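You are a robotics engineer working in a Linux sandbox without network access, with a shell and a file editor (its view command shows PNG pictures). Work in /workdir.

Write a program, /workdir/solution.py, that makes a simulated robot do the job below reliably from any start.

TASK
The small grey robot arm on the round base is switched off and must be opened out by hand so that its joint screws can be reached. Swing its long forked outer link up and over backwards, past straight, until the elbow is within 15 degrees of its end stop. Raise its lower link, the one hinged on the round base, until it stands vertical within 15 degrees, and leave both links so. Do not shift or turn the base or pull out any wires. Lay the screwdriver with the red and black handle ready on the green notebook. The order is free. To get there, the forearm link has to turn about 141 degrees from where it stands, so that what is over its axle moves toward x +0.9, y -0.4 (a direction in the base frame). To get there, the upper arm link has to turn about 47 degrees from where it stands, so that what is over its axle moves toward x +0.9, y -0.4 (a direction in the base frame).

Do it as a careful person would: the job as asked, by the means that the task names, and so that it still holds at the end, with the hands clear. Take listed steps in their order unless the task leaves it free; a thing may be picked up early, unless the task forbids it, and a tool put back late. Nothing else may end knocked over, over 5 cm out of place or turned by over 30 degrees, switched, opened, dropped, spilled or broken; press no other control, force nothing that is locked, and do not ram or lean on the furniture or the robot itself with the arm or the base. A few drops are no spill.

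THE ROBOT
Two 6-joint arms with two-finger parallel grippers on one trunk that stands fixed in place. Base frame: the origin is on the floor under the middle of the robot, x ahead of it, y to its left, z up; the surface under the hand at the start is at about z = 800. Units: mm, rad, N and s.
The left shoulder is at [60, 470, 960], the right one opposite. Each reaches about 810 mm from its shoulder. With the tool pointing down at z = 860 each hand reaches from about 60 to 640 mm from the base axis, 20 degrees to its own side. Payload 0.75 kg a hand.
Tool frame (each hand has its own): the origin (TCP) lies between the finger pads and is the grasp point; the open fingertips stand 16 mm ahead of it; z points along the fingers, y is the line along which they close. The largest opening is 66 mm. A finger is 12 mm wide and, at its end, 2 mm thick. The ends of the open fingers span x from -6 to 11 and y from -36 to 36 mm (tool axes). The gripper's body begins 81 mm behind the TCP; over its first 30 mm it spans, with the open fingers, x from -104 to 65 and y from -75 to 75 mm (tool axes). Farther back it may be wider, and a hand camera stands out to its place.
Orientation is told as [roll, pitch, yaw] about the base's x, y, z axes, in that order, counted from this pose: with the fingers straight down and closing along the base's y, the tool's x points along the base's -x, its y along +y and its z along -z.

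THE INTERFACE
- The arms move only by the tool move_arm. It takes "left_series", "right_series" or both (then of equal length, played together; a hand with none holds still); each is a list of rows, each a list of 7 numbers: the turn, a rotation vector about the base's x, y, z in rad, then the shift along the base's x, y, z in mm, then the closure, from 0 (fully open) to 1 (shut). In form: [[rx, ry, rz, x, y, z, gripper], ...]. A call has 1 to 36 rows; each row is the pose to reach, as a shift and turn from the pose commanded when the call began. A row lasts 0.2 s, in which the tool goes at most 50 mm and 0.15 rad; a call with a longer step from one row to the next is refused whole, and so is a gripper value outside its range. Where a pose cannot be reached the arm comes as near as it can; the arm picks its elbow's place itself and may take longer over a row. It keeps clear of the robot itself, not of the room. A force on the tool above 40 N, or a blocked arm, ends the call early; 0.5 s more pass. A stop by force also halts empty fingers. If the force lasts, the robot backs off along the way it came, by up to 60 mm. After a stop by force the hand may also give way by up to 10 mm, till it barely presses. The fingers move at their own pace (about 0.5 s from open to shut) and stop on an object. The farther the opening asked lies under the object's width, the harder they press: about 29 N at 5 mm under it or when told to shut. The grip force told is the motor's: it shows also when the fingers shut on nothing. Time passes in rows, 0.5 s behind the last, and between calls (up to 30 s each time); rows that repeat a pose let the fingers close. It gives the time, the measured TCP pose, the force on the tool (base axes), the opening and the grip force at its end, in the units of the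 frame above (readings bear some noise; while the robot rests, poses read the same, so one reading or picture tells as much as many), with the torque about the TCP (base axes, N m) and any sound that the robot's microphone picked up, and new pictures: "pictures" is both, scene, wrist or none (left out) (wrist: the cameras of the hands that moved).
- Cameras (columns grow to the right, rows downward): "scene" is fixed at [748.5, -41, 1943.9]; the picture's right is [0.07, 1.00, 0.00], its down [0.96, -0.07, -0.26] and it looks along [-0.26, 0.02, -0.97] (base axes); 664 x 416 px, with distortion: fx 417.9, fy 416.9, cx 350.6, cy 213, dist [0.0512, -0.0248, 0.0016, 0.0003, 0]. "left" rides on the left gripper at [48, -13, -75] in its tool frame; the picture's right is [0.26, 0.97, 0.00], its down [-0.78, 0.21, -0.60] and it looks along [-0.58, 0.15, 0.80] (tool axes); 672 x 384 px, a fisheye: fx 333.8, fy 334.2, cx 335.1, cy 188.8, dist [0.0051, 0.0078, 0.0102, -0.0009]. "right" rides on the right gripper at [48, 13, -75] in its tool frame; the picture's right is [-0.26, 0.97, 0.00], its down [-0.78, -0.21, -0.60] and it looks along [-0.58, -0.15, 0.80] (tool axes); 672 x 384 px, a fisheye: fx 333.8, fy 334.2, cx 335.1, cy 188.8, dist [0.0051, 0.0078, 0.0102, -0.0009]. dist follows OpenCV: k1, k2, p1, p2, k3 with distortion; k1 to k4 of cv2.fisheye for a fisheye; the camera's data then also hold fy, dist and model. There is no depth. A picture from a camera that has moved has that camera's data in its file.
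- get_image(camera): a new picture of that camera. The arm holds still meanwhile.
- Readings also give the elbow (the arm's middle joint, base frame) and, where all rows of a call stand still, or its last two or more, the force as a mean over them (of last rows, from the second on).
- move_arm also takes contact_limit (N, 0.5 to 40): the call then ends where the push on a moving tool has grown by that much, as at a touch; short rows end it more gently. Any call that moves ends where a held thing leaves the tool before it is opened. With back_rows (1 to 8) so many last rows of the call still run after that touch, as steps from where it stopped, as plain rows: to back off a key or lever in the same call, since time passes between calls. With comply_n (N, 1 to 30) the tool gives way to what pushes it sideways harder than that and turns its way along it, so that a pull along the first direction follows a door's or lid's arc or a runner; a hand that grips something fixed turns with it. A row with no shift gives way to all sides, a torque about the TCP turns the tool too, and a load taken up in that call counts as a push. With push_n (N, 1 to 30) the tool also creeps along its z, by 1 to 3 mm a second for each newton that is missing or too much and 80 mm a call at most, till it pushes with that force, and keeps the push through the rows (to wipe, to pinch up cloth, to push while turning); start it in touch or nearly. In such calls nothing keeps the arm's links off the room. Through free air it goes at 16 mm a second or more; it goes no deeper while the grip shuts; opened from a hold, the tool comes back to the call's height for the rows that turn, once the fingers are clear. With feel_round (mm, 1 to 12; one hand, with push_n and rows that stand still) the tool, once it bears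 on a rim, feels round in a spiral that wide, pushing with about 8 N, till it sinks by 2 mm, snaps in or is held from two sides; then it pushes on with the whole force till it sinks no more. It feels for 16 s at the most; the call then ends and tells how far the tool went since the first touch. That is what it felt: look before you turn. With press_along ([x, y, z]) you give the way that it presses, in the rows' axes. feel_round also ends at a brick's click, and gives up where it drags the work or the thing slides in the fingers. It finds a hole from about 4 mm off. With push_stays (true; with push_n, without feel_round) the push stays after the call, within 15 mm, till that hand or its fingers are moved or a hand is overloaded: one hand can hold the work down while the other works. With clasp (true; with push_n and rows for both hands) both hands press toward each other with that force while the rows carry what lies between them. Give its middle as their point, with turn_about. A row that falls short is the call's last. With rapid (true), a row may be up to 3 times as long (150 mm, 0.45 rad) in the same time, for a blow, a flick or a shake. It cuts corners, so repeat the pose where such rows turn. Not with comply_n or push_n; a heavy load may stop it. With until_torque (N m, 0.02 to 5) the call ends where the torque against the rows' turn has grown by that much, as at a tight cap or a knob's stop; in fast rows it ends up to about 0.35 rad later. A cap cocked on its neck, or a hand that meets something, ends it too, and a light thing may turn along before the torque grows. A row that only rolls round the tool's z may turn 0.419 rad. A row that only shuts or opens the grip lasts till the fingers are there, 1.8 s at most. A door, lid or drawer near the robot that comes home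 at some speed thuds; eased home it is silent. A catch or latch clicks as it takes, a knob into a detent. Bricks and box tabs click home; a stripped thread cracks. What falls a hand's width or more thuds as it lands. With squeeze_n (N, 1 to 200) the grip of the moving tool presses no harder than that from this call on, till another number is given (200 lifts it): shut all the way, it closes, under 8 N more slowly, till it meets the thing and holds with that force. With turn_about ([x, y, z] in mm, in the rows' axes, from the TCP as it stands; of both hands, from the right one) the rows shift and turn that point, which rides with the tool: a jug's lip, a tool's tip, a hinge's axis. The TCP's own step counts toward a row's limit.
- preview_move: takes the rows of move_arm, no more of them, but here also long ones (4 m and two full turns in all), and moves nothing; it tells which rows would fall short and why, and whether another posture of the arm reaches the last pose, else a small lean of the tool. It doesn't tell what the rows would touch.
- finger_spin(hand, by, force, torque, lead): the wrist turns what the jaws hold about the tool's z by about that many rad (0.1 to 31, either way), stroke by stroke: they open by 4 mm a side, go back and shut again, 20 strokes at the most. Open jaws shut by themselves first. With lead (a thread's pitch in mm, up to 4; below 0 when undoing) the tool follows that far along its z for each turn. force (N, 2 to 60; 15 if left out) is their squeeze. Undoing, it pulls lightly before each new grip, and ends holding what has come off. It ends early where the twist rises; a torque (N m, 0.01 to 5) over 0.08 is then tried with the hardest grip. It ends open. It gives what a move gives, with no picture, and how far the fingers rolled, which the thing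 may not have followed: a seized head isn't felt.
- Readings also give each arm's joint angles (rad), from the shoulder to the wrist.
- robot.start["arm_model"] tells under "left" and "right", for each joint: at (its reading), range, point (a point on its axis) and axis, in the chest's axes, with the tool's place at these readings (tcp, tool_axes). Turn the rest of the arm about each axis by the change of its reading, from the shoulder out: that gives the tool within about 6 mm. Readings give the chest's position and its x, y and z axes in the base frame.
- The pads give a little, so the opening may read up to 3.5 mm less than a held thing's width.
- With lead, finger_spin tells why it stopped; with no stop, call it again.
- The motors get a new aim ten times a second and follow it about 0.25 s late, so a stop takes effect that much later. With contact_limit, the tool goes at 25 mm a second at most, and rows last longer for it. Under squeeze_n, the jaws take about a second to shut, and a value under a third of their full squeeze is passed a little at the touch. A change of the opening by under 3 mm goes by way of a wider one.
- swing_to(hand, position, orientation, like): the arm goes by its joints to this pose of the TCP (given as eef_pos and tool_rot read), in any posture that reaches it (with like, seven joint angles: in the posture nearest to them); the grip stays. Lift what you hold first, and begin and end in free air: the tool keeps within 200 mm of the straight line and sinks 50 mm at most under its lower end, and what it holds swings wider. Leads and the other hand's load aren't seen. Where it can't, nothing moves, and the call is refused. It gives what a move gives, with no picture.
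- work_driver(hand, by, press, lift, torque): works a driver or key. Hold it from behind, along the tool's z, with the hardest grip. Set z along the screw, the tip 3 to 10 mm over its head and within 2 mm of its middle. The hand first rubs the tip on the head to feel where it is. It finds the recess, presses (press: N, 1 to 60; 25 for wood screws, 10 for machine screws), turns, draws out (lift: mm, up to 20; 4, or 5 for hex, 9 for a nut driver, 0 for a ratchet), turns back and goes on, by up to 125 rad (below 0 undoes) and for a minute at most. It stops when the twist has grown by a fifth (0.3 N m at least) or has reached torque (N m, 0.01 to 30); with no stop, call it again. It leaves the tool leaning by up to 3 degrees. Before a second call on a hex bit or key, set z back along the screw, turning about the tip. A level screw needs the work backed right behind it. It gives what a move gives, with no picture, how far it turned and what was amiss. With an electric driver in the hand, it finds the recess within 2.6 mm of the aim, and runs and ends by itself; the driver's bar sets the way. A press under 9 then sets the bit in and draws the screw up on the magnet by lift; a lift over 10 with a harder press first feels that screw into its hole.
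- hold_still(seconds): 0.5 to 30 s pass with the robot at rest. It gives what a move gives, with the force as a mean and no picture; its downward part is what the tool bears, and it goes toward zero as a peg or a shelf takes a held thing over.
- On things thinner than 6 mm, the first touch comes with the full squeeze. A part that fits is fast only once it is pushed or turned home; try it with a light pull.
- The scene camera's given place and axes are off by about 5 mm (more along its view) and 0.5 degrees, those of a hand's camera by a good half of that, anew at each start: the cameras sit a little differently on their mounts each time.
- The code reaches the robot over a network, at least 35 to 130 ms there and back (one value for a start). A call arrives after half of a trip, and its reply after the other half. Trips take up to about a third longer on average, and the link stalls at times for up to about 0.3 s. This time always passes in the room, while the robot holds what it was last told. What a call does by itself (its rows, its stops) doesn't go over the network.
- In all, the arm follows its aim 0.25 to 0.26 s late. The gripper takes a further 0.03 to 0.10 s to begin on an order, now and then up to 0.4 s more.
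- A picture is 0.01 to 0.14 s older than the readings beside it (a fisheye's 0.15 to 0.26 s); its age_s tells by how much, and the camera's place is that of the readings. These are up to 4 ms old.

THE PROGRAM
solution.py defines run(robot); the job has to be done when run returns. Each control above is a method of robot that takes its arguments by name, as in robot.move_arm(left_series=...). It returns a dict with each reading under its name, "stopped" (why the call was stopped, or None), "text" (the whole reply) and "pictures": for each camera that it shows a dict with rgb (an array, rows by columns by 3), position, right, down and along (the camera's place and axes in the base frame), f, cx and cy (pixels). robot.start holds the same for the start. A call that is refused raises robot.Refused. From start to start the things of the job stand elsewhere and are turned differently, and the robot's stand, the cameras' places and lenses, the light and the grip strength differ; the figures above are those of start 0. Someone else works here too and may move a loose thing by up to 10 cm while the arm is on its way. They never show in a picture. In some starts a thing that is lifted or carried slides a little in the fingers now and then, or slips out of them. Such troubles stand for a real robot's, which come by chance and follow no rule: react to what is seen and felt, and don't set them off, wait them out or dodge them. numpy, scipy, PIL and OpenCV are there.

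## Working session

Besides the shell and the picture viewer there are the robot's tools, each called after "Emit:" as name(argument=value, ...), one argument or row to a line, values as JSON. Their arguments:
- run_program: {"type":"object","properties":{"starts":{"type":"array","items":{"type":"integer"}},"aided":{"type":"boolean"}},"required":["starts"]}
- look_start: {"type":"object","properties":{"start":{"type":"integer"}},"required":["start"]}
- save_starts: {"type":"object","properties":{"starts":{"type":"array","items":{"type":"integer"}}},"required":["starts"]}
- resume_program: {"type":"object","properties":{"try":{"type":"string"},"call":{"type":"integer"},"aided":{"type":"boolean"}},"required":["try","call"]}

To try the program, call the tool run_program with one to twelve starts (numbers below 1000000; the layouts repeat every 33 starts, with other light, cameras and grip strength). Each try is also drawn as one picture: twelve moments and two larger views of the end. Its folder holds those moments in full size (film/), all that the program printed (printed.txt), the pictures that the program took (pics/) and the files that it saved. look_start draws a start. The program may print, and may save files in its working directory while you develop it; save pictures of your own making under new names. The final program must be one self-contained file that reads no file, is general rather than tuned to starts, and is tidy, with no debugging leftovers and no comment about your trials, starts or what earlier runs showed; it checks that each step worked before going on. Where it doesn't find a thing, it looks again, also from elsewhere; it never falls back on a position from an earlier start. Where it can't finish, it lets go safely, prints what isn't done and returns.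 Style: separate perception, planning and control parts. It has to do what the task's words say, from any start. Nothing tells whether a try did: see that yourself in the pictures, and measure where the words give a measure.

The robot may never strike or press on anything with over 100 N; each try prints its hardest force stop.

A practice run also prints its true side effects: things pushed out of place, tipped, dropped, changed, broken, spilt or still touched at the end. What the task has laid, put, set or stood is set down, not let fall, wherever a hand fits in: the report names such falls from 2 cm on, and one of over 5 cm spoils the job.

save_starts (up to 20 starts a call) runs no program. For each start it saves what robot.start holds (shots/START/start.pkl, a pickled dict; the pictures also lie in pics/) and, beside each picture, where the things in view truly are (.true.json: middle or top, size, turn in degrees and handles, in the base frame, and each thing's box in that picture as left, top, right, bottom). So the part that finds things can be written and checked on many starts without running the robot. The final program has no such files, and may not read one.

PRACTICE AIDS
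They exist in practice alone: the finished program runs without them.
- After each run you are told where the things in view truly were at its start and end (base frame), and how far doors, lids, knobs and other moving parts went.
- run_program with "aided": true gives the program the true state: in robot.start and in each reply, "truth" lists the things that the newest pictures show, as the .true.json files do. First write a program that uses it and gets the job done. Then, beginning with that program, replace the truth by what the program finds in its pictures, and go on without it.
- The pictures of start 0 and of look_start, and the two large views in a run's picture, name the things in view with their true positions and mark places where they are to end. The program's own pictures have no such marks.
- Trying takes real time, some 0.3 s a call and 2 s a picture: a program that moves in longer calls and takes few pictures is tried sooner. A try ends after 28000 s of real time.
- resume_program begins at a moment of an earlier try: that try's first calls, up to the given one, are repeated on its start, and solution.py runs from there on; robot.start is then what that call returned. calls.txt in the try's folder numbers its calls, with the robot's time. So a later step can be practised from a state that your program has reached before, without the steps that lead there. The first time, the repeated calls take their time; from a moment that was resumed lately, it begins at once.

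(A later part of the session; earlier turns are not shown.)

View /workdir/pics/m0.png

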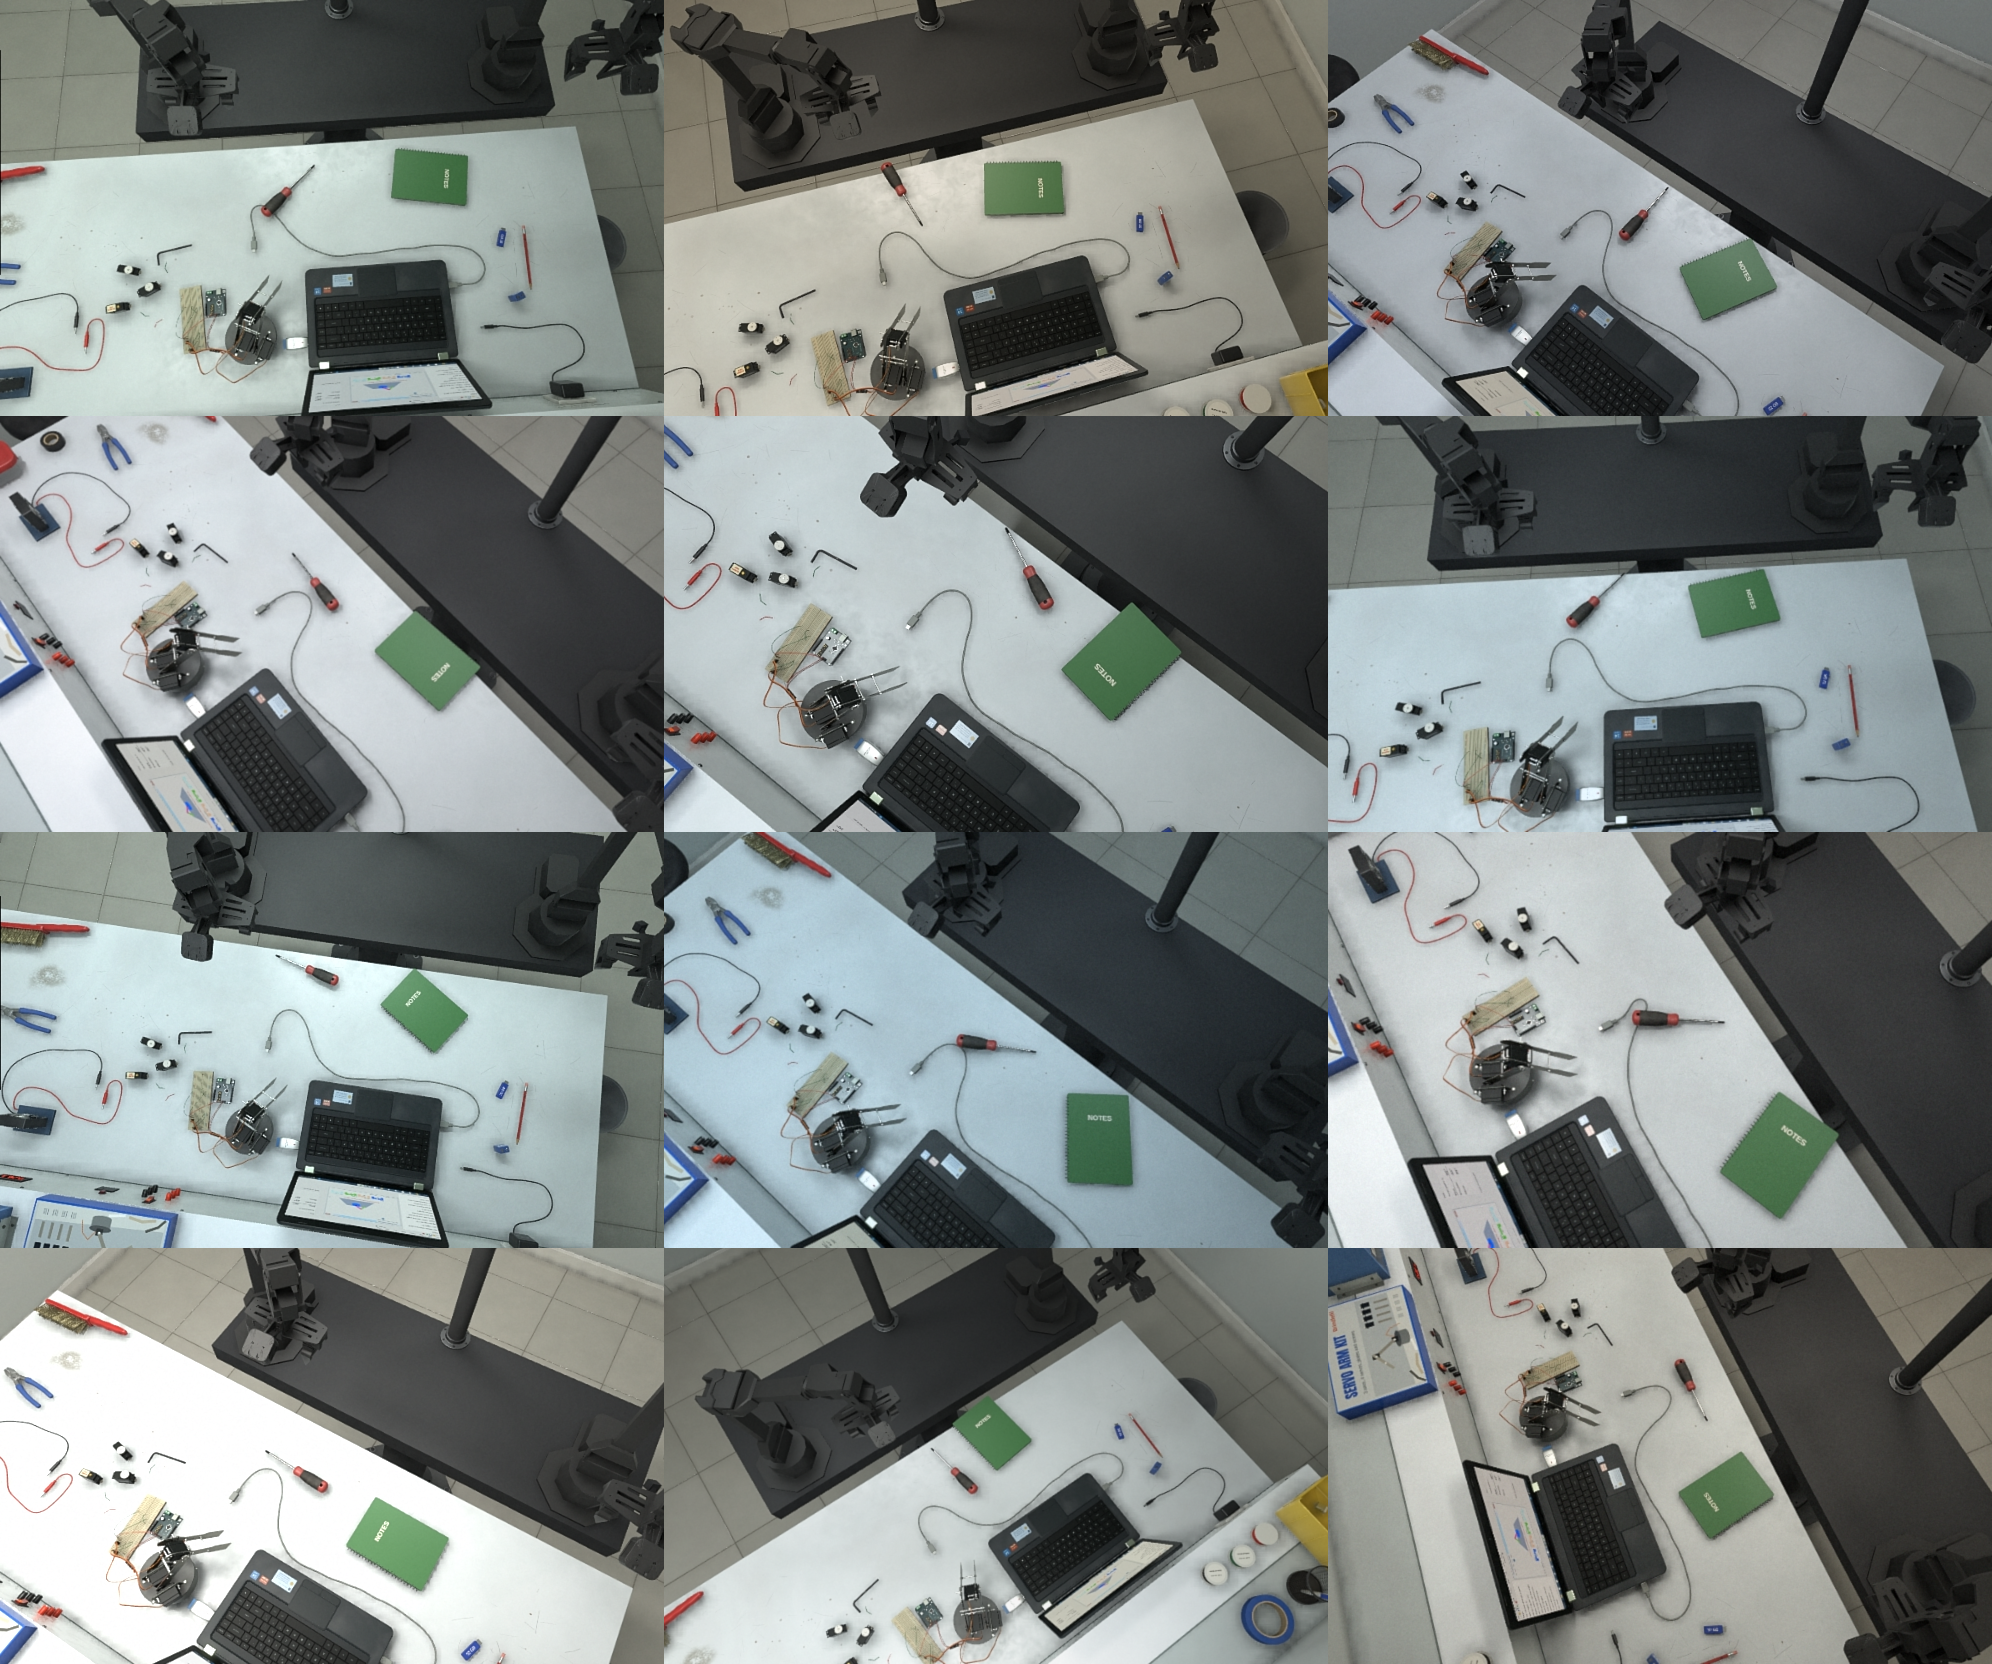

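View /workdir/pics/m1.png

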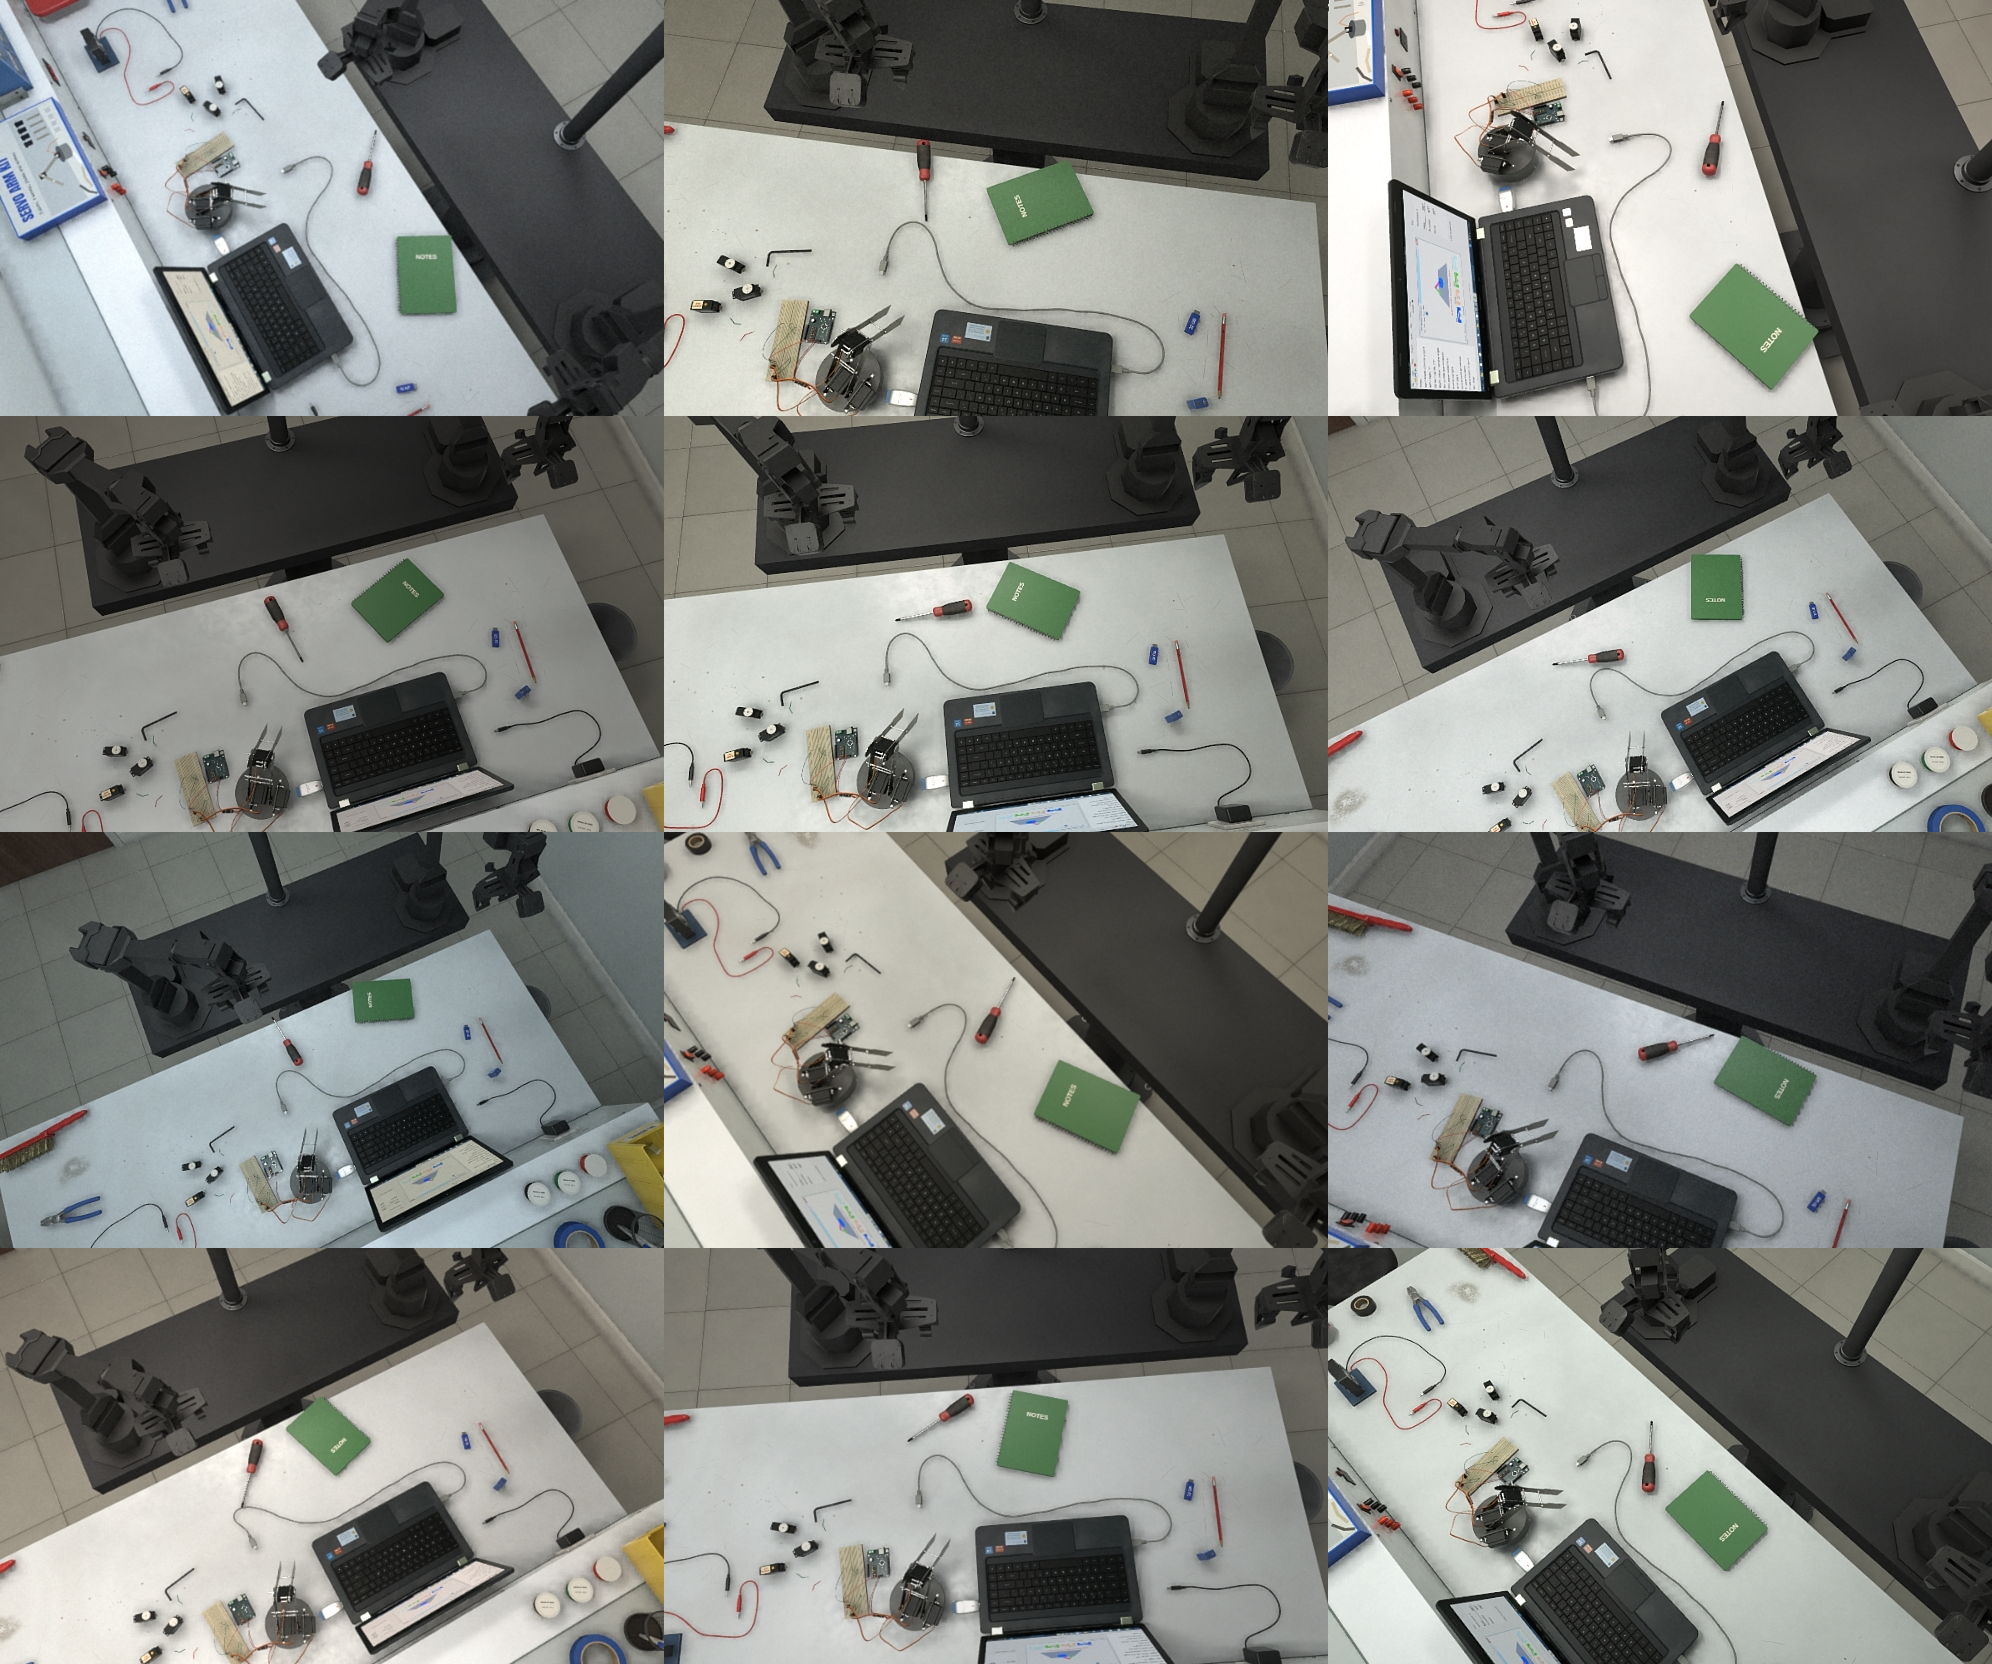

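```bash
mkdir -p /workdir/dev; cd /workdir/dev; cat > kin.py <<'E'
import numpy as np, cv2
from scipy.spatial.transform import Rotation as Rot
DOWN=np.diag([-1.,1.,-1.])
def unit(v):
    v=np.asarray(v,float); return v/np.linalg.norm(v)
def rotm(v): return Rot.from_rotvec(np.asarray(v,float)).as_matrix()
def rotv(R): return Rot.from_matrix(R).as_rotvec()
def from_rpy(r): return Rot.from_euler('xyz',r).as_matrix()@DOWN
def to_rpy(R): return Rot.from_matrix(R@DOWN).as_euler('xyz')
def frame(z,y):
    z=unit(z); y=np.asarray(y,float); y=unit(y-z*(y@z)); return np.column_stack([np.cross(y,z),y,z])
class Kin:
    def __init__(s,start,hand):
        m=start['arm_model'][hand]; c=np.array(start['chest position'])
        s.idx=[0,1,3,4,5,6]
        s.q0=np.array(m['at'])[s.idx]; s.rng=np.array(m['range'])[s.idx]
        s.P=np.array(m['point'])[s.idx]+c; s.A=np.array([unit(m['axis'][i]) for i in s.idx])
        s.p0=np.array(m['tcp'])+c; s.R0=Rot.from_matrix(np.array(m['tool_axes']).T).as_matrix()
    def fk(s,q,full=False):
        R=np.eye(3);t=np.zeros(3);Ps=[];As=[]
        for i in range(6):
            Ps.append(R@s.P[i]+t);As.append(R@s.A[i])
            Ri=cv2.Rodrigues(s.A[i]*(q[i]-s.q0[i]))[0]
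            t=R@(s.P[i]-Ri@s.P[i])+t;R=R@Ri
        p=R@s.p0+t;Rt=R@s.R0
        if full: return p,Rt,np.array(Ps),np.array(As)
        return p,Rt
    def ik(s,p,R,q):
        q=np.array(q,float)
        for it in range(100):
            pp,RR,Ps,As=s.fk(q,True)
            e=np.r_[p-pp,200*rotv(R@RR.T)]
            if np.linalg.norm(e)<0.05: break
            J=np.vstack([np.cross(As,pp-Ps).T,200*As.T])
            dq=np.linalg.solve(J.T@J+25*np.eye(6),J.T@e)
            dq*=min(1,0.3/np.abs(dq).max())
            q=np.clip(q+dq,s.rng[:,0],s.rng[:,1])
        return q,np.linalg.norm(e)
E
cat > t1.py <<'E'
from kin import *
import pickle
d=pickle.load(open('../shots/0/start.pkl','rb'))
k=Kin(d,'right')
print(np.linalg.norm(k.P[2]-k.P[1]),np.linalg.norm(k.P[4]-k.P[2]),np.linalg.norm(k.p0-k.P[4]))
for s in range(33):
    d=pickle.load(open(f'../shots/{s}/start.pkl','rb'))
    p=d['pictures']
    print(s,d['right_eef_pos'],d['left_eef_pos'],p['scene']['position'],p['scene']['f'],p['scene']['rgb'].shape,p['right']['f'],p['right']['rgb'].shape,p['right']['model'], from_rpy(d['right_tool_rot']).T@(p['right']['position']-d['right_eef_pos']).round(1), (from_rpy(d['right_tool_rot']).T@p['right']['along']).round(2))
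E
python3 t1.py
```

```text
305.8584803467119 299.99668331499936 199.80292790647485
0 [313.4, -277.4, 1190.0] [300.9, 470.4, 1187.2] [ 748.5  -41.  1943.9] 417.9 (416, 664, 3) 333.8 (384, 672, 3) fisheye [ 48.52598231  12.72356401 -75.31931996] [-0.58 -0.15  0.8 ]
1 [272.6, -227.1, 1157.1] [300.4, 470.3, 1157.8] [ 951.8  -64.6 2238.4] 571.3 (416, 664, 3) 333.8 (384, 672, 3) fisheye [ 48.17690093  12.97285315 -75.35271261] [-0.58 -0.15  0.8 ]
2 [313.3, -277.8, 1157.7] [300.3, 469.7, 1158.3] [ 742.5  220.7 1960.3] 463.5 (416, 664, 3) 333.8 (384, 672, 3) fisheye [ 47.87740468  12.92302754 -75.4271137 ] [-0.58 -0.15  0.8 ]
3 [311.9, -279.4, 1157.0] [300.4, 470.7, 1158.4] [ 661.3  255.6 1942.9] 488.3 (416, 664, 3) 333.8 (384, 672, 3) fisheye [ 48.72871478  13.02303033 -75.42680583] [-0.58 -0.15  0.8 ]
4 [328.2, -360.5, 1157.8] [300.8, 469.8, 1158.1] [ 538.1  -58.1 2010.7] 571.3 (416, 664, 3) 333.8 (384, 672, 3) fisheye [ 48.45432567  12.80301897 -75.31448087] [-0.58 -0.15  0.8 ]
5 [314.1, -276.5, 1157.4] [300.1, 470.4, 1157.9] [ 802.4   23.4 1934.6] 467.7 (416, 664, 3) 333.8 (384, 672, 3) fisheye [ 48.32802458  12.82351882 -75.32860947] [-0.58 -0.15  0.8 ]
6 [326.0, -326.2, 1157.4] [300.3, 469.7, 1158.0] [ 639.3  -22.8 1965.6] 409.1 (416, 664, 3) 333.8 (384, 672, 3) fisheye [ 48.67889467  12.62155132 -75.72160627] [-0.58 -0.15  0.8 ]
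7 [271.5, -228.2, 1157.3] [300.5, 470.2, 1158.3] [ 615.5  172.  1963.8] 483.4 (416, 664, 3) 333.8 (384, 672, 3) fisheye [ 48.12628411  13.02305427 -75.42201824] [-0.58 -0.15  0.8 ]
8 [285.7, -209.7, 1157.4] [300.8, 469.4, 1158.3] [ 597.   174.5 1988.5] 571.3 (416, 664, 3) 333.8 (384, 672, 3) fisheye [ 48.32802458  13.12351507 -75.33010947] [-0.58 -0.15  0.8 ]
9 [284.1, -211.9, 1183.5] [300.8, 470.3, 1157.9] [ 729.1  179.1 1943.9] 466.5 (416, 664, 3) 333.8 (384, 672, 3) fisheye [ 48.30202965  12.86770331 -75.4556568 ] [-0.58 -0.15  0.8 ]
10 [277.1, -221.1, 1157.3] [300.1, 470.5, 1158.4] [ 859.7 -232.1 2249.8] 498.8 (416, 664, 3) 333.8 (384, 672, 3) fisheye [ 48.24860424  13.17002361 -75.1537269 ] [-0.58 -0.15  0.8 ]
11 [276.5, -222.2, 1157.3] [299.9, 470.1, 1158.2] [ 599.2  297.4 1947.1] 438.3 (416, 664, 3) 333.8 (384, 672, 3) fisheye [ 48.27789967  12.87145913 -75.55150523] [-0.58 -0.15  0.8 ]
12 [274.0, -316.6, 1157.8] [300.6, 470.0, 1158.3] [ 637.8  213.7 2346.2] 571.3 (416, 664, 3) 333.8 (384, 672, 3) fisheye [ 47.77590593  12.52453002 -75.1256212 ] [-0.58 -0.15  0.8 ]
13 [287.4, -207.7, 1157.0] [300.9, 470.0, 1157.6] [ 794.8  105.  1923.7] 523.5 (416, 664, 3) 333.8 (384, 672, 3) fisheye [ 47.97590343  12.57425592 -75.15092001] [-0.58 -0.15  0.8 ]
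14 [309.4, -282.4, 1157.0] [300.3, 470.0, 1157.8] [ 525.8  392.  1932.9] 561.4 (416, 664, 3) 333.8 (384, 672, 3) fisheye [ 48.22872703  13.07212137 -75.45760089] [-0.58 -0.15  0.8 ]
15 [297.8, -294.8, 1157.6] [300.3, 470.3, 1157.9] [ 927.2 -124.2 2240.8] 571.3 (416, 664, 3) 333.8 (384, 672, 3) fisheye [ 47.87640468  12.92402752 -75.2271187 ] [-0.58 -0.15  0.8 ]
16 [305.6, -286.4, 1157.3] [300.4, 470.2, 1158.8] [8.040e+02 9.000e-01 1.928e+03] 451.4 (416, 664, 3) 333.8 (384, 672, 3) fisheye [ 47.95070858  13.01820152 -75.42722304] [-0.58 -0.15  0.8 ]
17 [273.1, -226.6, 1157.3] [300.3, 470.4, 1158.0] [ 864.1 -179.9 2218.5] 518.2 (416, 664, 3) 333.8 (384, 672, 3) fisheye [ 47.90330933  13.02899995 -75.22750904] [-0.58 -0.15  0.8 ]
18 [280.7, -215.6, 1156.9] [300.7, 469.8, 1158.0] [ 670.1 -106.5 1962.3] 342.9 (416, 664, 3) 333.8 (384, 672, 3) fisheye [ 47.80004293  13.16807081 -75.26126366] [-0.58 -0.15  0.8 ]
19 [273.0, -226.1, 1157.3] [300.5, 469.7, 1158.0] [ 648.   242.  1972.6] 502.5 (416, 664, 3) 333.8 (384, 672, 3) fisheye [ 48.57739593  12.67217452 -75.44860899] [-0.58 -0.15  0.8 ]
20 [270.3, -229.4, 1157.5] [299.9, 470.3, 1158.2] [ 775.6  151.3 1948.1] 484.7 (416, 664, 3) 333.8 (384, 672, 3) fisheye [ 48.34930278  12.57094303 -75.04902606] [-0.58 -0.15  0.8 ]
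21 [307.3, -284.7, 1156.9] [300.7, 470.3, 1158.0] [ 883.1 -172.6 2251.8] 525.2 (416, 664, 3) 333.8 (384, 672, 3) fisheye [ 47.92943437  12.57141895 -75.55619595] [-0.58 -0.15  0.8 ]
22 [271.1, -228.5, 1156.9] [300.1, 470.0, 1157.8] [ 722.5  -55.9 1941. ] 453.9 (416, 664, 3) 333.8 (384, 672, 3) fisheye [ 47.85001003  12.81708051 -75.38009676] [-0.58 -0.15  0.8 ]
23 [272.1, -227.6, 1157.1] [300.3, 470.0, 1157.7] [ 671.6  238.2 1957.7] 485.0 (416, 664, 3) 333.8 (384, 672, 3) fisheye [ 47.80321078  12.57802341 -75.35181727] [-0.58 -0.15  0.8 ]
24 [305.2, -287.0, 1157.3] [300.5, 470.3, 1158.1] [ 903.9 -160.4 2232.8] 534.7 (416, 664, 3) 333.8 (384, 672, 3) fisheye [ 48.37839842  12.57077    -75.64890156] [-0.58 -0.15  0.8 ]
25 [297.9, -293.9, 1157.6] [300.4, 470.3, 1157.5] [ 603.9  290.6 1976.7] 444.6 (416, 664, 3) 333.8 (384, 672, 3) fisheye [ 48.82662977  12.72006981 -75.37293977] [-0.58 -0.15  0.8 ]
26 [305.7, -285.7, 1157.7] [300.3, 469.6, 1157.9] [ 644.4  305.5 1970.9] 478.2 (416, 664, 3) 333.8 (384, 672, 3) fisheye [ 48.25060422  12.2451908  -75.13450935] [-0.58 -0.15  0.8 ]
27 [312.0, -279.2, 1157.8] [300.4, 470.5, 1157.9] [ 585.3  224.6 2002.6] 420.7 (416, 664, 3) 333.8 (384, 672, 3) fisheye [ 47.77532442  12.81826286 -75.37453491] [-0.58 -0.15  0.8 ]
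28 [298.6, -293.3, 1182.2] [300.9, 469.5, 1180.0] [ 799.1  170.7 1934.2] 473.8 (416, 664, 3) 333.8 (384, 672, 3) fisheye [ 48.47739718  12.22305129 -75.42061376] [-0.58 -0.15  0.8 ]
29 [310.7, -279.5, 1157.4] [300.3, 470.3, 1158.2] [ 728.9  -87.1 1935.6] 433.6 (416, 664, 3) 333.8 (384, 672, 3) fisheye [ 48.09271624  12.39158859 -75.59013942] [-0.58 -0.16  0.8 ]
30 [293.9, -297.2, 1158.0] [300.6, 469.7, 1157.7] [ 737.   -26.4 1938.3] 476.9 (416, 664, 3) 333.8 (384, 672, 3) fisheye [ 48.18886788  11.96801329 -75.21655184] [-0.58 -0.15  0.8 ]
31 [300.2, -291.5, 1157.4] [300.4, 470.3, 1157.8] [ 627.8   99.5 2004.1] 462.2 (416, 664, 3) 333.8 (384, 672, 3) fisheye [ 47.90074027  13.16757573 -75.36056018] [-0.58 -0.15  0.8 ]
32 [267.1, -233.2, 1157.8] [300.1, 470.6, 1158.4] [ 693.1  317.5 1941.3] 506.5 (416, 664, 3) 333.8 (384, 672, 3) fisheye [ 48.1012168   13.17431545 -75.24805881] [-0.58 -0.15  0.8 ]
```

```bash
cd /workdir/dev; cat > ctl0.py <<'E'
import pickle
class Arm0:
    def __init__(s,robot,hand):
        s.r=robot;s.h=hand;s.last=robot.start
        s.p=np.array(robot.start[hand+'_eef_pos']);s.R=from_rpy(robot.start[hand+'_tool_rot']);s.g=0.
    def pose(s): return np.array(s.last[s.h+'_eef_pos']),from_rpy(s.last[s.h+'_tool_rot'])
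    def path(s,poses,g=None,step=30,astep=0.12,hold=0,pictures=None,**kw):
        g=s.g if g is None else g
        W=[];p0,R0=s.p,s.R
        for p,R in poses:
            p=np.asarray(p,float);w=rotv(R@R0.T)
            n=max(1,int(np.ceil(max(np.linalg.norm(p-p0)/step,np.linalg.norm(w)/astep))))
            W+=[(p0+(p-p0)*i/n,rotm(w*i/n)@R0) for i in range(1,n+1)]
            p0,R0=p,R
        W+=[W[-1]]*hold
        while W:
            c,W=W[:36],W[36:]
            rows=[[*map(float,rotv(R@s.R.T)),*map(float,p-s.p),float(g)] for p,R in c]
            a=dict(kw);a[s.h+'_series']=rows
            if pictures and not W:a['pictures']=pictures
            s.last=s.r.move_arm(**a);s.g=g
            s.p,s.R=c[-1]
            if s.last['stopped']:
                print('STOPPED',s.last['text']);s.p,s.R=s.pose();break
        return s.last
    def go(s,p,R=None,**kw): return s.path([(p,s.R if R is None else R)],**kw)
def cam_mount(start,hand):
    R=from_rpy(start[hand+'_tool_rot']);c=start['pictures'][hand]
    C=np.column_stack([c['right'],c['down'],c['along']])
    return R.T@(c['position']-start[hand+'_eef_pos']),Rot.from_matrix(R.T@C).as_matrix()
def view_pose(mount,target,az,el,dist):
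    a=np.array([np.cos(el)*np.cos(az),np.cos(el)*np.sin(az),-np.sin(el)])
    r=np.array([-np.sin(az),np.cos(az),0]);C=np.column_stack([r,np.cross(a,r),a])
    R=C@mount[1].T
    return np.asarray(target)-a*dist-R@mount[0],R
E
cat > t2.py <<'E'
from kin import *
exec(open('ctl0.py').read())
d=pickle.load(open('../shots/0/start.pkl','rb'))
k=Kin(d,'right');m=cam_mount(d,'right')
T=[715,-260,900]
for az in(-45,-25,0,20,45,64,80):
  for el,dist in((10,280),(25,260),(45,260),(70,260)):
    p,R=view_pose(m,T,np.radians(az),np.radians(el),dist)
    q,e=k.ik(p,R,k.q0)
    print(az,el,p.round(),R[:,2].round(2),q.round(2),round(e,1))
E
python3 t2.py
```

```text
-45 10 [ 582. -127.  928.] [ 0.49 -0.49 -0.73] [ 0.8   1.21  0.15 -0.76  1.73  1.18] 20.0
-45 25 [ 605. -150.  967.] [ 0.34 -0.34 -0.88] [ 0.68  0.96  0.45 -0.47  1.64  1.15] 34.1
-45 45 [ 628. -173. 1017.] [ 0.1  -0.1  -0.99] [ 0.53  1.01  0.16 -0.13  1.89  1.  ] 72.7
-45 70 [ 671. -216. 1058.] [-0.2   0.2  -0.96] [0.32 1.04 0.06 0.23 2.12 0.93] 136.1
-25 10 [ 545. -181.  928.] [ 0.62 -0.29 -0.73] [ 0.77  0.6   1.31 -0.82  1.08  1.29] 0.0
-25 25 [ 574. -194.  967.] [ 0.43 -0.2  -0.88] [ 0.64  0.67  0.95 -0.45  1.3   0.89] 0.0
-25 45 [ 603. -208. 1017.] [ 0.13 -0.06 -0.99] [ 0.49  0.9   0.33 -0.11  1.81  0.63] 32.6
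-25 70 [ 658. -234. 1058.] [-0.26  0.12 -0.96] [0.31 1.03 0.07 0.18 2.2  0.57] 133.4
0 10 [ 527. -260.  928.] [ 0.69 -0.   -0.73] [ 0.57  0.27  1.86 -0.88  0.5   0.98] 0.0
0 25 [ 559. -260.  967.] [ 0.48 -0.   -0.88] [ 0.48  0.37  1.45 -0.29  0.9   0.35] 0.0
0 45 [ 592. -260. 1017.] [ 0.15 -0.   -0.99] [ 0.4   0.82  0.44 -0.06  1.75  0.12] 0.0
0 70 [ 653. -260. 1058.] [-0.29 -0.   -0.96] [0.31 1.03 0.08 0.08 2.2  0.09] 122.8
20 10 [ 539. -324.  928.] [ 0.65  0.23 -0.73] [ 0.28  0.19  1.98  0.23  0.22 -0.53] 0.0
20 25 [ 569. -313.  967.] [ 0.45  0.16 -0.88] [ 0.29  0.31  1.54  0.04  0.79 -0.34] 0.0
20 45 [ 599. -302. 1017.] [ 0.14  0.05 -0.99] [ 0.3   0.73  0.61  0.01  1.66 -0.31] 0.0
20 70 [ 656. -281. 1058.] [-0.27 -0.1  -0.96] [ 0.31  1.    0.13 -0.01  2.2  -0.3 ] 125.1
45 10 [ 582. -393.  928.] [ 0.49  0.49 -0.73] [-0.05  0.37  1.71  0.89  0.71 -1.68] 0.0
45 25 [ 605. -370.  967.] [ 0.34  0.34 -0.88] [ 0.07  0.45  1.32  0.38  1.01 -1.12] 0.0
45 45 [ 628. -347. 1017.] [ 0.1   0.1  -0.99] [ 0.18  0.88  0.33  0.08  1.81 -0.84] 7.7
45 70 [ 671. -304. 1058.] [-0.2  -0.2  -0.96] [ 0.31  0.9   0.33 -0.12  2.05 -0.77] 122.3
64 10 [ 633. -429.  928.] [ 0.3   0.62 -0.73] [-0.16  0.66  1.2   0.8   1.16 -1.83] 0.0
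64 25 [ 647. -400.  967.] [ 0.21  0.43 -0.88] [-0.03  0.73  0.84  0.46  1.37 -1.45] 0.0
64 45 [ 661. -371. 1017.] [ 0.06  0.13 -0.99] [ 0.12  0.83  0.47  0.12  1.72 -1.23] 34.4
64 70 [ 688. -316. 1058.] [-0.12 -0.26 -0.96] [ 0.31  0.9   0.33 -0.18  2.05 -1.12] 132.7
80 10 [ 682. -445.  928.] [ 0.12  0.68 -0.73] [-0.18  1.22  0.03  0.76  1.76 -1.66] 16.2
80 25 [ 688. -413.  967.] [ 0.08  0.47 -0.88] [-0.06  1.16  0.03  0.49  1.84 -1.56] 33.8
80 45 [ 693. -381. 1017.] [ 0.03  0.14 -0.99] [ 0.09  0.84  0.48  0.13  1.68 -1.53] 62.1
80 70 [ 704. -321. 1058.] [-0.05 -0.28 -0.96] [ 0.3   0.87  0.39 -0.22  1.96 -1.4 ] 134.0
```

```bash
cd /workdir/dev; cat > ex1.py <<'E'
def run(robot):
    A=Arm0(robot,'right');m=cam_mount(robot.start,'right');k=Kin(robot.start,'right')
    T=[715,-260,900];log=[robot.start]
    for az,el,dist in [(0,45,330),(0,45,260),(-25,25,260),(-35,12,280),(0,10,280),(20,25,250),(20,45,250),(45,25,230),(45,5,250),(64,25,230),(64,5,240),(64,0,300),(75,10,300),(45,35,330)]:
        p,R=view_pose(m,T,np.radians(az),np.radians(el),dist)
        q,e=k.ik(p,R,k.q0)
        print(az,el,dist,p.round(),round(e,1))
        if e>3: continue
        r=A.go(p,R,hold=3,pictures='wrist');log.append(r)
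        pp,RR=A.pose();print(r['time_s'],pp-p,np.degrees(rotv(RR@R.T)).round(1),r['right_wrist_force'],r['right_joint angles'],q.round(2))
    print(r['text']);print(r.keys())
    pickle.dump(log,open('log.pkl','wb'))
E
cat kin.py ctl0.py ex1.py > ../solution.py
```

```text
(no output)
```

Emit:
run_program(
  starts=[0],
  aided=true,
)

```text
start 0: the program ran to its end; ended at 29 s after 14 calls; force stops 0; side effects: none; picture: runs/003_start0/film.png
truly, at the start (base frame, mm): forearm link middle [696.0, -251.0, 938.0], turned to 39.0 degrees (shut 0.0, open 180.0); upper arm link middle [742.0, -276.0, 903.0], turned to 42.8 degrees (shut 15.0, open 165.0); cross screwdriver middle [368.0, -179.0, 815.0], turned 134.0 degrees; notebook middle [356.0, 222.0, 806.0], turned -10.0 degrees; square usb plug middle [515.0, -282.0, 806.0], turned -90.0 degrees
truly, at the end (base frame, mm): forearm link middle [696.0, -251.0, 938.0], turned to 39.0 degrees (shut 0.0, open 180.0); upper arm link middle [742.0, -276.0, 903.0], turned to 42.8 degrees (shut 15.0, open 165.0); cross screwdriver middle [368.0, -179.0, 815.0], turned 134.0 degrees; notebook middle [356.0, 222.0, 806.0], turned -10.0 degrees; board socket middle [631.0, -374.0, 809.0], slid to -0.0 (shut 0.0, open 0.0); green link wire middle [681.0, -435.0, 816.0]; controller board middle [668.0, -383.0, 807.0], turned -88.0 degrees; red jumper wire middle [734.0, -382.0, 845.0]; brown jumper wire middle [733.0, -380.0, 843.0]; red power wire middle [723.0, -422.0, 829.0]; elbow servo lead middle [767.0, -308.0, 909.0]; hex key middle [530.0, -495.0, 802.0], turned -80.0 degrees; wire offcut middle [564.0, -515.0, 801.0], turned -10.0 degrees; green link wire middle [717.0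, -446.0, 819.0]; green link wire middle [715.0, -466.0, 822.0]; square usb plug middle [515.0, -282.0, 806.0], turned -90.0 degrees
truly, parts that move: forearm link turns from 0 (shut) to 180 (open) degrees: 39 at the start, 39 to 39 on the way, 39 at the end; upper arm link turns from 15 (shut) to 165 (open) degrees: 42.8 at the start, 42.8 to 42.8 on the way, 42.8 at the end; board socket slides from 0 (shut) to 0 (open) mm: -0 at the start, -0 to -0 on the way, -0 at the end; arm turntable turns from 0 (shut) to 180 (open) degrees: 150 at the start, 150 to 150 on the way, 150 at the end; right arrow key slides from 0 (shut) to 2 (open) mm: -0 at the start, -0 to -0 on the way, -0 at the end; down arrow key slides from 0 (shut) to 2 (open) mm: -0 at the start, -0 to -0 on the way, -0 at the end; end key slides from 0 (shut) to 2 (open) mm: -0 at the start, -0 to -0 on the way, -0 at the end; left arrow key slides from 0 (shut) to 2 (open) mm: -0 at the start, -0 to -0 on the way, -0 at the end
 909.] 0.0
18.7 [ -5.59509967  -0.04578113 -21.658669  ] [0.6 2.9 1.1] [17.8, -0.9, -6.3] [-0.026, 0.49, 0.0, 1.689, 1.089, 0.679, -1.861] [-0.02  0.45  1.69  1.09  0.65 -1.86]
64 25 230 [ 659. -375.  955.] 0.0
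20.9 [-3.16633569 -4.63689533 -3.87404488] [0.8 1.1 0.2] [-29.0, -0.3, -5.2] [0.005, 0.803, 0.0, 0.766, 0.461, 1.379, -1.414] [ 0.02  0.8   0.75  0.45  1.37 -1.4 ]
64 5 240 [ 649. -394.  908.] 0.0
22.6 [ -5.18452757  -1.11139886 -24.58711158] [0.7 3.4 1.1] [24.4, -2.9, -5.2] [-0.117, 0.785, 0.0, 1.168, 0.909, 1.124, -1.874] [-0.11  0.73  1.18  0.92  1.09 -1.88]
64 0 300 [ 623. -448.  895.] 0.0
24.4 [ -5.61113832  -0.33793757 -22.72874842] [1.  3.2 0.8] [21.0, -5.4, -7.3] [-0.248, 0.754, 0.0, 1.323, 1.033, 1.164, -2.1] [-0.24  0.71  1.33  1.04  1.14 -2.11]
75 10 300 [ 661. -460.  932.] 0.0
26.1 [-3.35671692 -3.5390064  -4.10053441] [0.6 1.1 0.2] [-31.0, 7.0, -2.3] [-0.222, 0.962, 0.0, 0.646, 0.763, 1.534, -1.815] [-0.21  0.95  0.65  0.76  1.52 -1.82]
45 35 330 [ 574. -401. 1034.] 0.0
28.5 [  0.86680651  -2.48387495 -19.61619351] [0.8 2.9 0.2] [7.9, 0.4, -4.1] [0.042, 0.435, 0.0, 1.141, 0.234, 1.379, -1.023] [ 0.05  0.4   1.14  0.22  1.36 -1.01]
time_s: 28.5
left_eef_pos: [300.8, 470.5, 1187.5]
left_tool_rot: [0.0, 0.011, 0.0]
left_wrist_force: [-0.8, 0.4, 0.3]
left_mean force: [-0.92, 0.17, -0.81]
left_ft_torque: [-0.02, -0.04, 0.02]
left_finger_gap: 65.9
left_finger_force: 0.1
left_joint angles: [-0.002, -0.297, 0.0, 1.445, 0.0, 2.004, -0.003]
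left_elbow: [28.9, 470.0, 1263.9]
right_eef_pos: [575.1, -403.1, 1014.0]
right_tool_rot: [-0.033, -0.297, 1.046]
right_wrist_force: [7.9, 0.4, -4.1]
right_mean force: [18.19, 0.37, 0.71]
right_ft_torque: [0.1, -0.42, -0.05]
right_finger_gap: 65.9
right_finger_force: 0.0
right_joint angles: [0.042, 0.435, 0.0, 1.141, 0.234, 1.379, -1.023]
right_elbow: [239.7, -461.9, 1207.0]
right joints allow a turn about the tool's z of: [4.014, -1.92]
chest position: [-0.1, -0.0, 960.0]
chest axes: [[1.0, 0.0, 0.0], [0.0, 1.0, 0.0], [0.0, 0.0, 1.0]]
dict_keys(['stopped', 'text', 'time_s', 'left_eef_pos', 'left_tool_rot', 'left_wrist_force', 'left_mean force', 'left_ft_torque', 'left_finger_gap', 'left_finger_force', 'left_joint angles', 'left_elbow', 'right_eef_pos', 'right_tool_rot', 'right_wrist_force', 'right_mean force', 'right_ft_torque', 'right_finger_gap', 'right_finger_force', 'right_joint angles', 'right_elbow', "right joints allow a turn about the tool's z of", 'chest position', 'chest axes', 'truth', 'pictures'])
```

```bash
cd /workdir; ls -R runs/003_start0 | head -70; cat runs/003_start0/printed.txt | head -40; cat runs/003_start0/calls.txt | cut -c1-200
```

```text
runs/003_start0:
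calls.txt
film
film.png
log.pkl
pics
printed.txt
solution.py

runs/003_start0/film:
00_0s.png
01_0s.png
02_7s.png
03_7s.png
04_13s.png
05_13s.png
06_19s.png
07_19s.png
08_24s.png
09_24s.png
10_29s.png
11_29s.png

runs/003_start0/pics:
000_left.json
000_left.png
000_right.json
000_right.png
000_scene.json
000_scene.png
001_right.json
001_right.png
002_right.json
002_right.png
003_right.json
003_right.png
005_right.json
005_right.png
006_right.json
006_right.png
007_right.json
007_right.png
009_right.json
009_right.png
010_right.json
010_right.png
011_right.json
011_right.png
013_right.json
013_right.png
014_right.json
014_right.png
015_right.json
015_right.png
017_right.json
017_right.png
018_right.json
018_right.png
0 45 330 [ 542. -260. 1066.] 0.0
3.0 [-3.85719713 -1.60654788 -1.93665553] [0.5 0.5 0.1] [-21.9, -9.4, -9.2] [0.429, 0.545, 0.0, 0.77, -0.051, 1.702, 0.161] [ 0.43  0.57  0.73 -0.06  1.72  0.16]
0 45 260 [ 592. -260. 1017.] 0.0
4.7 [-2.45467181 -0.60654788 -0.23918085] [0.5 0.1 0.1] [-27.8, -10.4, -10.6] [0.393, 0.782, 0.0, 0.51, -0.049, 1.714, 0.124] [ 0.4   0.82  0.44 -0.06  1.75  0.12]
-25 25 260 [ 574. -194.  967.] 0.0
6.9 [ -1.02776353  -2.1006268  -13.65259273] [-0.4  1.3  0.3] [15.4, 10.3, 3.8] [0.632, 0.677, 0.0, 0.977, -0.44, 1.283, 0.881] [ 0.64  0.67  0.95 -0.45  1.3   0.89]
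-35 12 280 [ 562. -153.  935.] 0.0
8.7 [-4.32904142 -2.53142701 -2.95586525] [-0.1  0.1  0.6] [-16.6, -18.9, -1.6] [0.785, 0.787, 0.0, 0.942, -0.731, 1.333, 1.276] [ 0.78  0.81  0.88 -0.73  1.36  1.26]
0 10 280 [ 527. -260.  928.] 0.0
11.0 [ -5.94569672  -2.40654788 -14.92757085] [-0.5  1.5  0.2] [13.3, 10.4, -4.3] [0.565, 0.283, 0.0, 1.888, -0.881, 0.487, 0.995] [ 0.57  0.27  1.86 -0.88  0.5   0.98]
20 25 250 [ 577. -310.  963.] 0.0
13.0 [-4.26459225 -0.74540024 -1.82641011] [0.3 0.5 0.3] [-14.0, -2.9, -2.3] [0.286, 0.339, 0.0, 1.52, 0.054, 0.796, -0.354] [ 0.29  0.35  1.5   0.04  0.8  -0.34]
20 45 250 [ 606. -300. 1010.] 0.0
14.8 [-1.49546328 -2.36618507 -4.06811304] [0.6 0.6 0.2] [-29.4, -9.1, -10.7] [0.291, 0.757, 0.0, 0.59, 0.021, 1.656, -0.316] [ 0.3   0.77  0.55  0.01  1.67 -0.31]
45 25 230 [ 624. -351.  955.] 0.0
16.9 [-4.04981221e+00 -4.93674960e-04 -2.49740449e+01] [0.1 3.4 0.4] [24.4, 2.7, 0.2] [0.101, 0.579, 0.0, 1.223, 0.368, 1.031, -1.082] [ 0.1   0.54  1.22  0.36  1.01 -1.08]
45 5 250 [ 602. -373.  909.] 0.0
18.7 [ -5.59509967  -0.04578113 -21.658669  ] [0.6 2.9 1.1] [17.8, -0.9, -6.3] [-0.026, 0.49, 0.0, 1.689, 1.089, 0.679, -1.861] [-0.02  0.45  1.69  1.09  0.65 -1.86]
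64 25 230 [ 659. -375.  955.] 0.0
20.9 [-3.16633569 -4.63689533 -3.87404488] [0.8 1.1 0.2] [-29.0, -0.3, -5.2] [0.005, 0.803, 0.0, 0.766, 0.461, 1.379, -1.414] [ 0.02  0.8   0.75  0.45  1.37 -1.4 ]
64 5 240 [ 649. -394.  908.] 0.0
22.6 [ -5.18452757  -1.11139886 -24.58711158] [0.7 3.4 1.1] [24.4, -2.9, -5.2] [-0.117, 0.785, 0.0, 1.168, 0.909, 1.124, -1.874] [-0.11  0.73  1.18  0.92  1.09 -1.88]
64 0 300 [ 623. -448.  895.] 0.0
24.4 [ -5.61113832  -0.33793757 -22.72874842] [1.  3.2 0.8] [21.0, -5.4, -7.3] [-0.248, 0.754, 0.0, 1.323, 1.033, 1.164, -2.1] [-0.24  0.71  1.33  1.04  1.14 -2.11]
75 10 300 [ 661. -460.  932.] 0.0
26.1 [-3.35671692 -3.5390064  -4.10053441] [0.6 1.1 0.2] [-31.0, 7.0, -2.3] [-0.222, 0.962, 0.0, 0.646, 0.763, 1.534, -1.815] [-0.21  0.95  0.65  0.76  1.52 -1.82]
45 35 330 [ 574. -401. 1034.] 0.0
28.5 [  0.86680651  -2.48387495 -19.61619351] [0.8 2.9 0.2] [7.9, 0.4, -4.1] [0.042, 0.435, 0.0, 1.141, 0.234, 1.379, -1.023] [ 0.05  0.4   1.14  0.22  1.36 -1.01]
time_s: 28.5
left_eef_pos: [300.8, 470.5, 1187.5]
left_tool_rot: [0.0, 0.011, 0.0]
left_wrist_force: [-0.8, 0.4, 0.3]
left_mean force: [-0.92, 0.17, -0.81]
left_ft_torque: [-0.02, -0.04, 0.02]
left_finger_gap: 65.9
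left_finger_force: 0.1
left_joint angles: [-0.002, -0.297, 0.0, 1.445, 0.0, 2.004, -0.003]
left_elbow: [28.9, 470.0, 1263.9]
right_eef_pos: [575.1, -403.1, 1014.0]
right_tool_rot: [-0.033, -0.297, 1.046]
1 3.0 s move_arm
2 4.7 s move_arm
3 6.9 s move_arm
4 8.7 s move_arm
5 11.0 s move_arm
6 13.0 s move_arm
7 14.8 s move_arm
8 16.9 s move_arm
9 18.7 s move_arm
10 20.9 s move_arm
11 22.6 s move_arm
12 24.4 s move_arm
13 26.1 s move_arm
14 28.5 s move_arm
```

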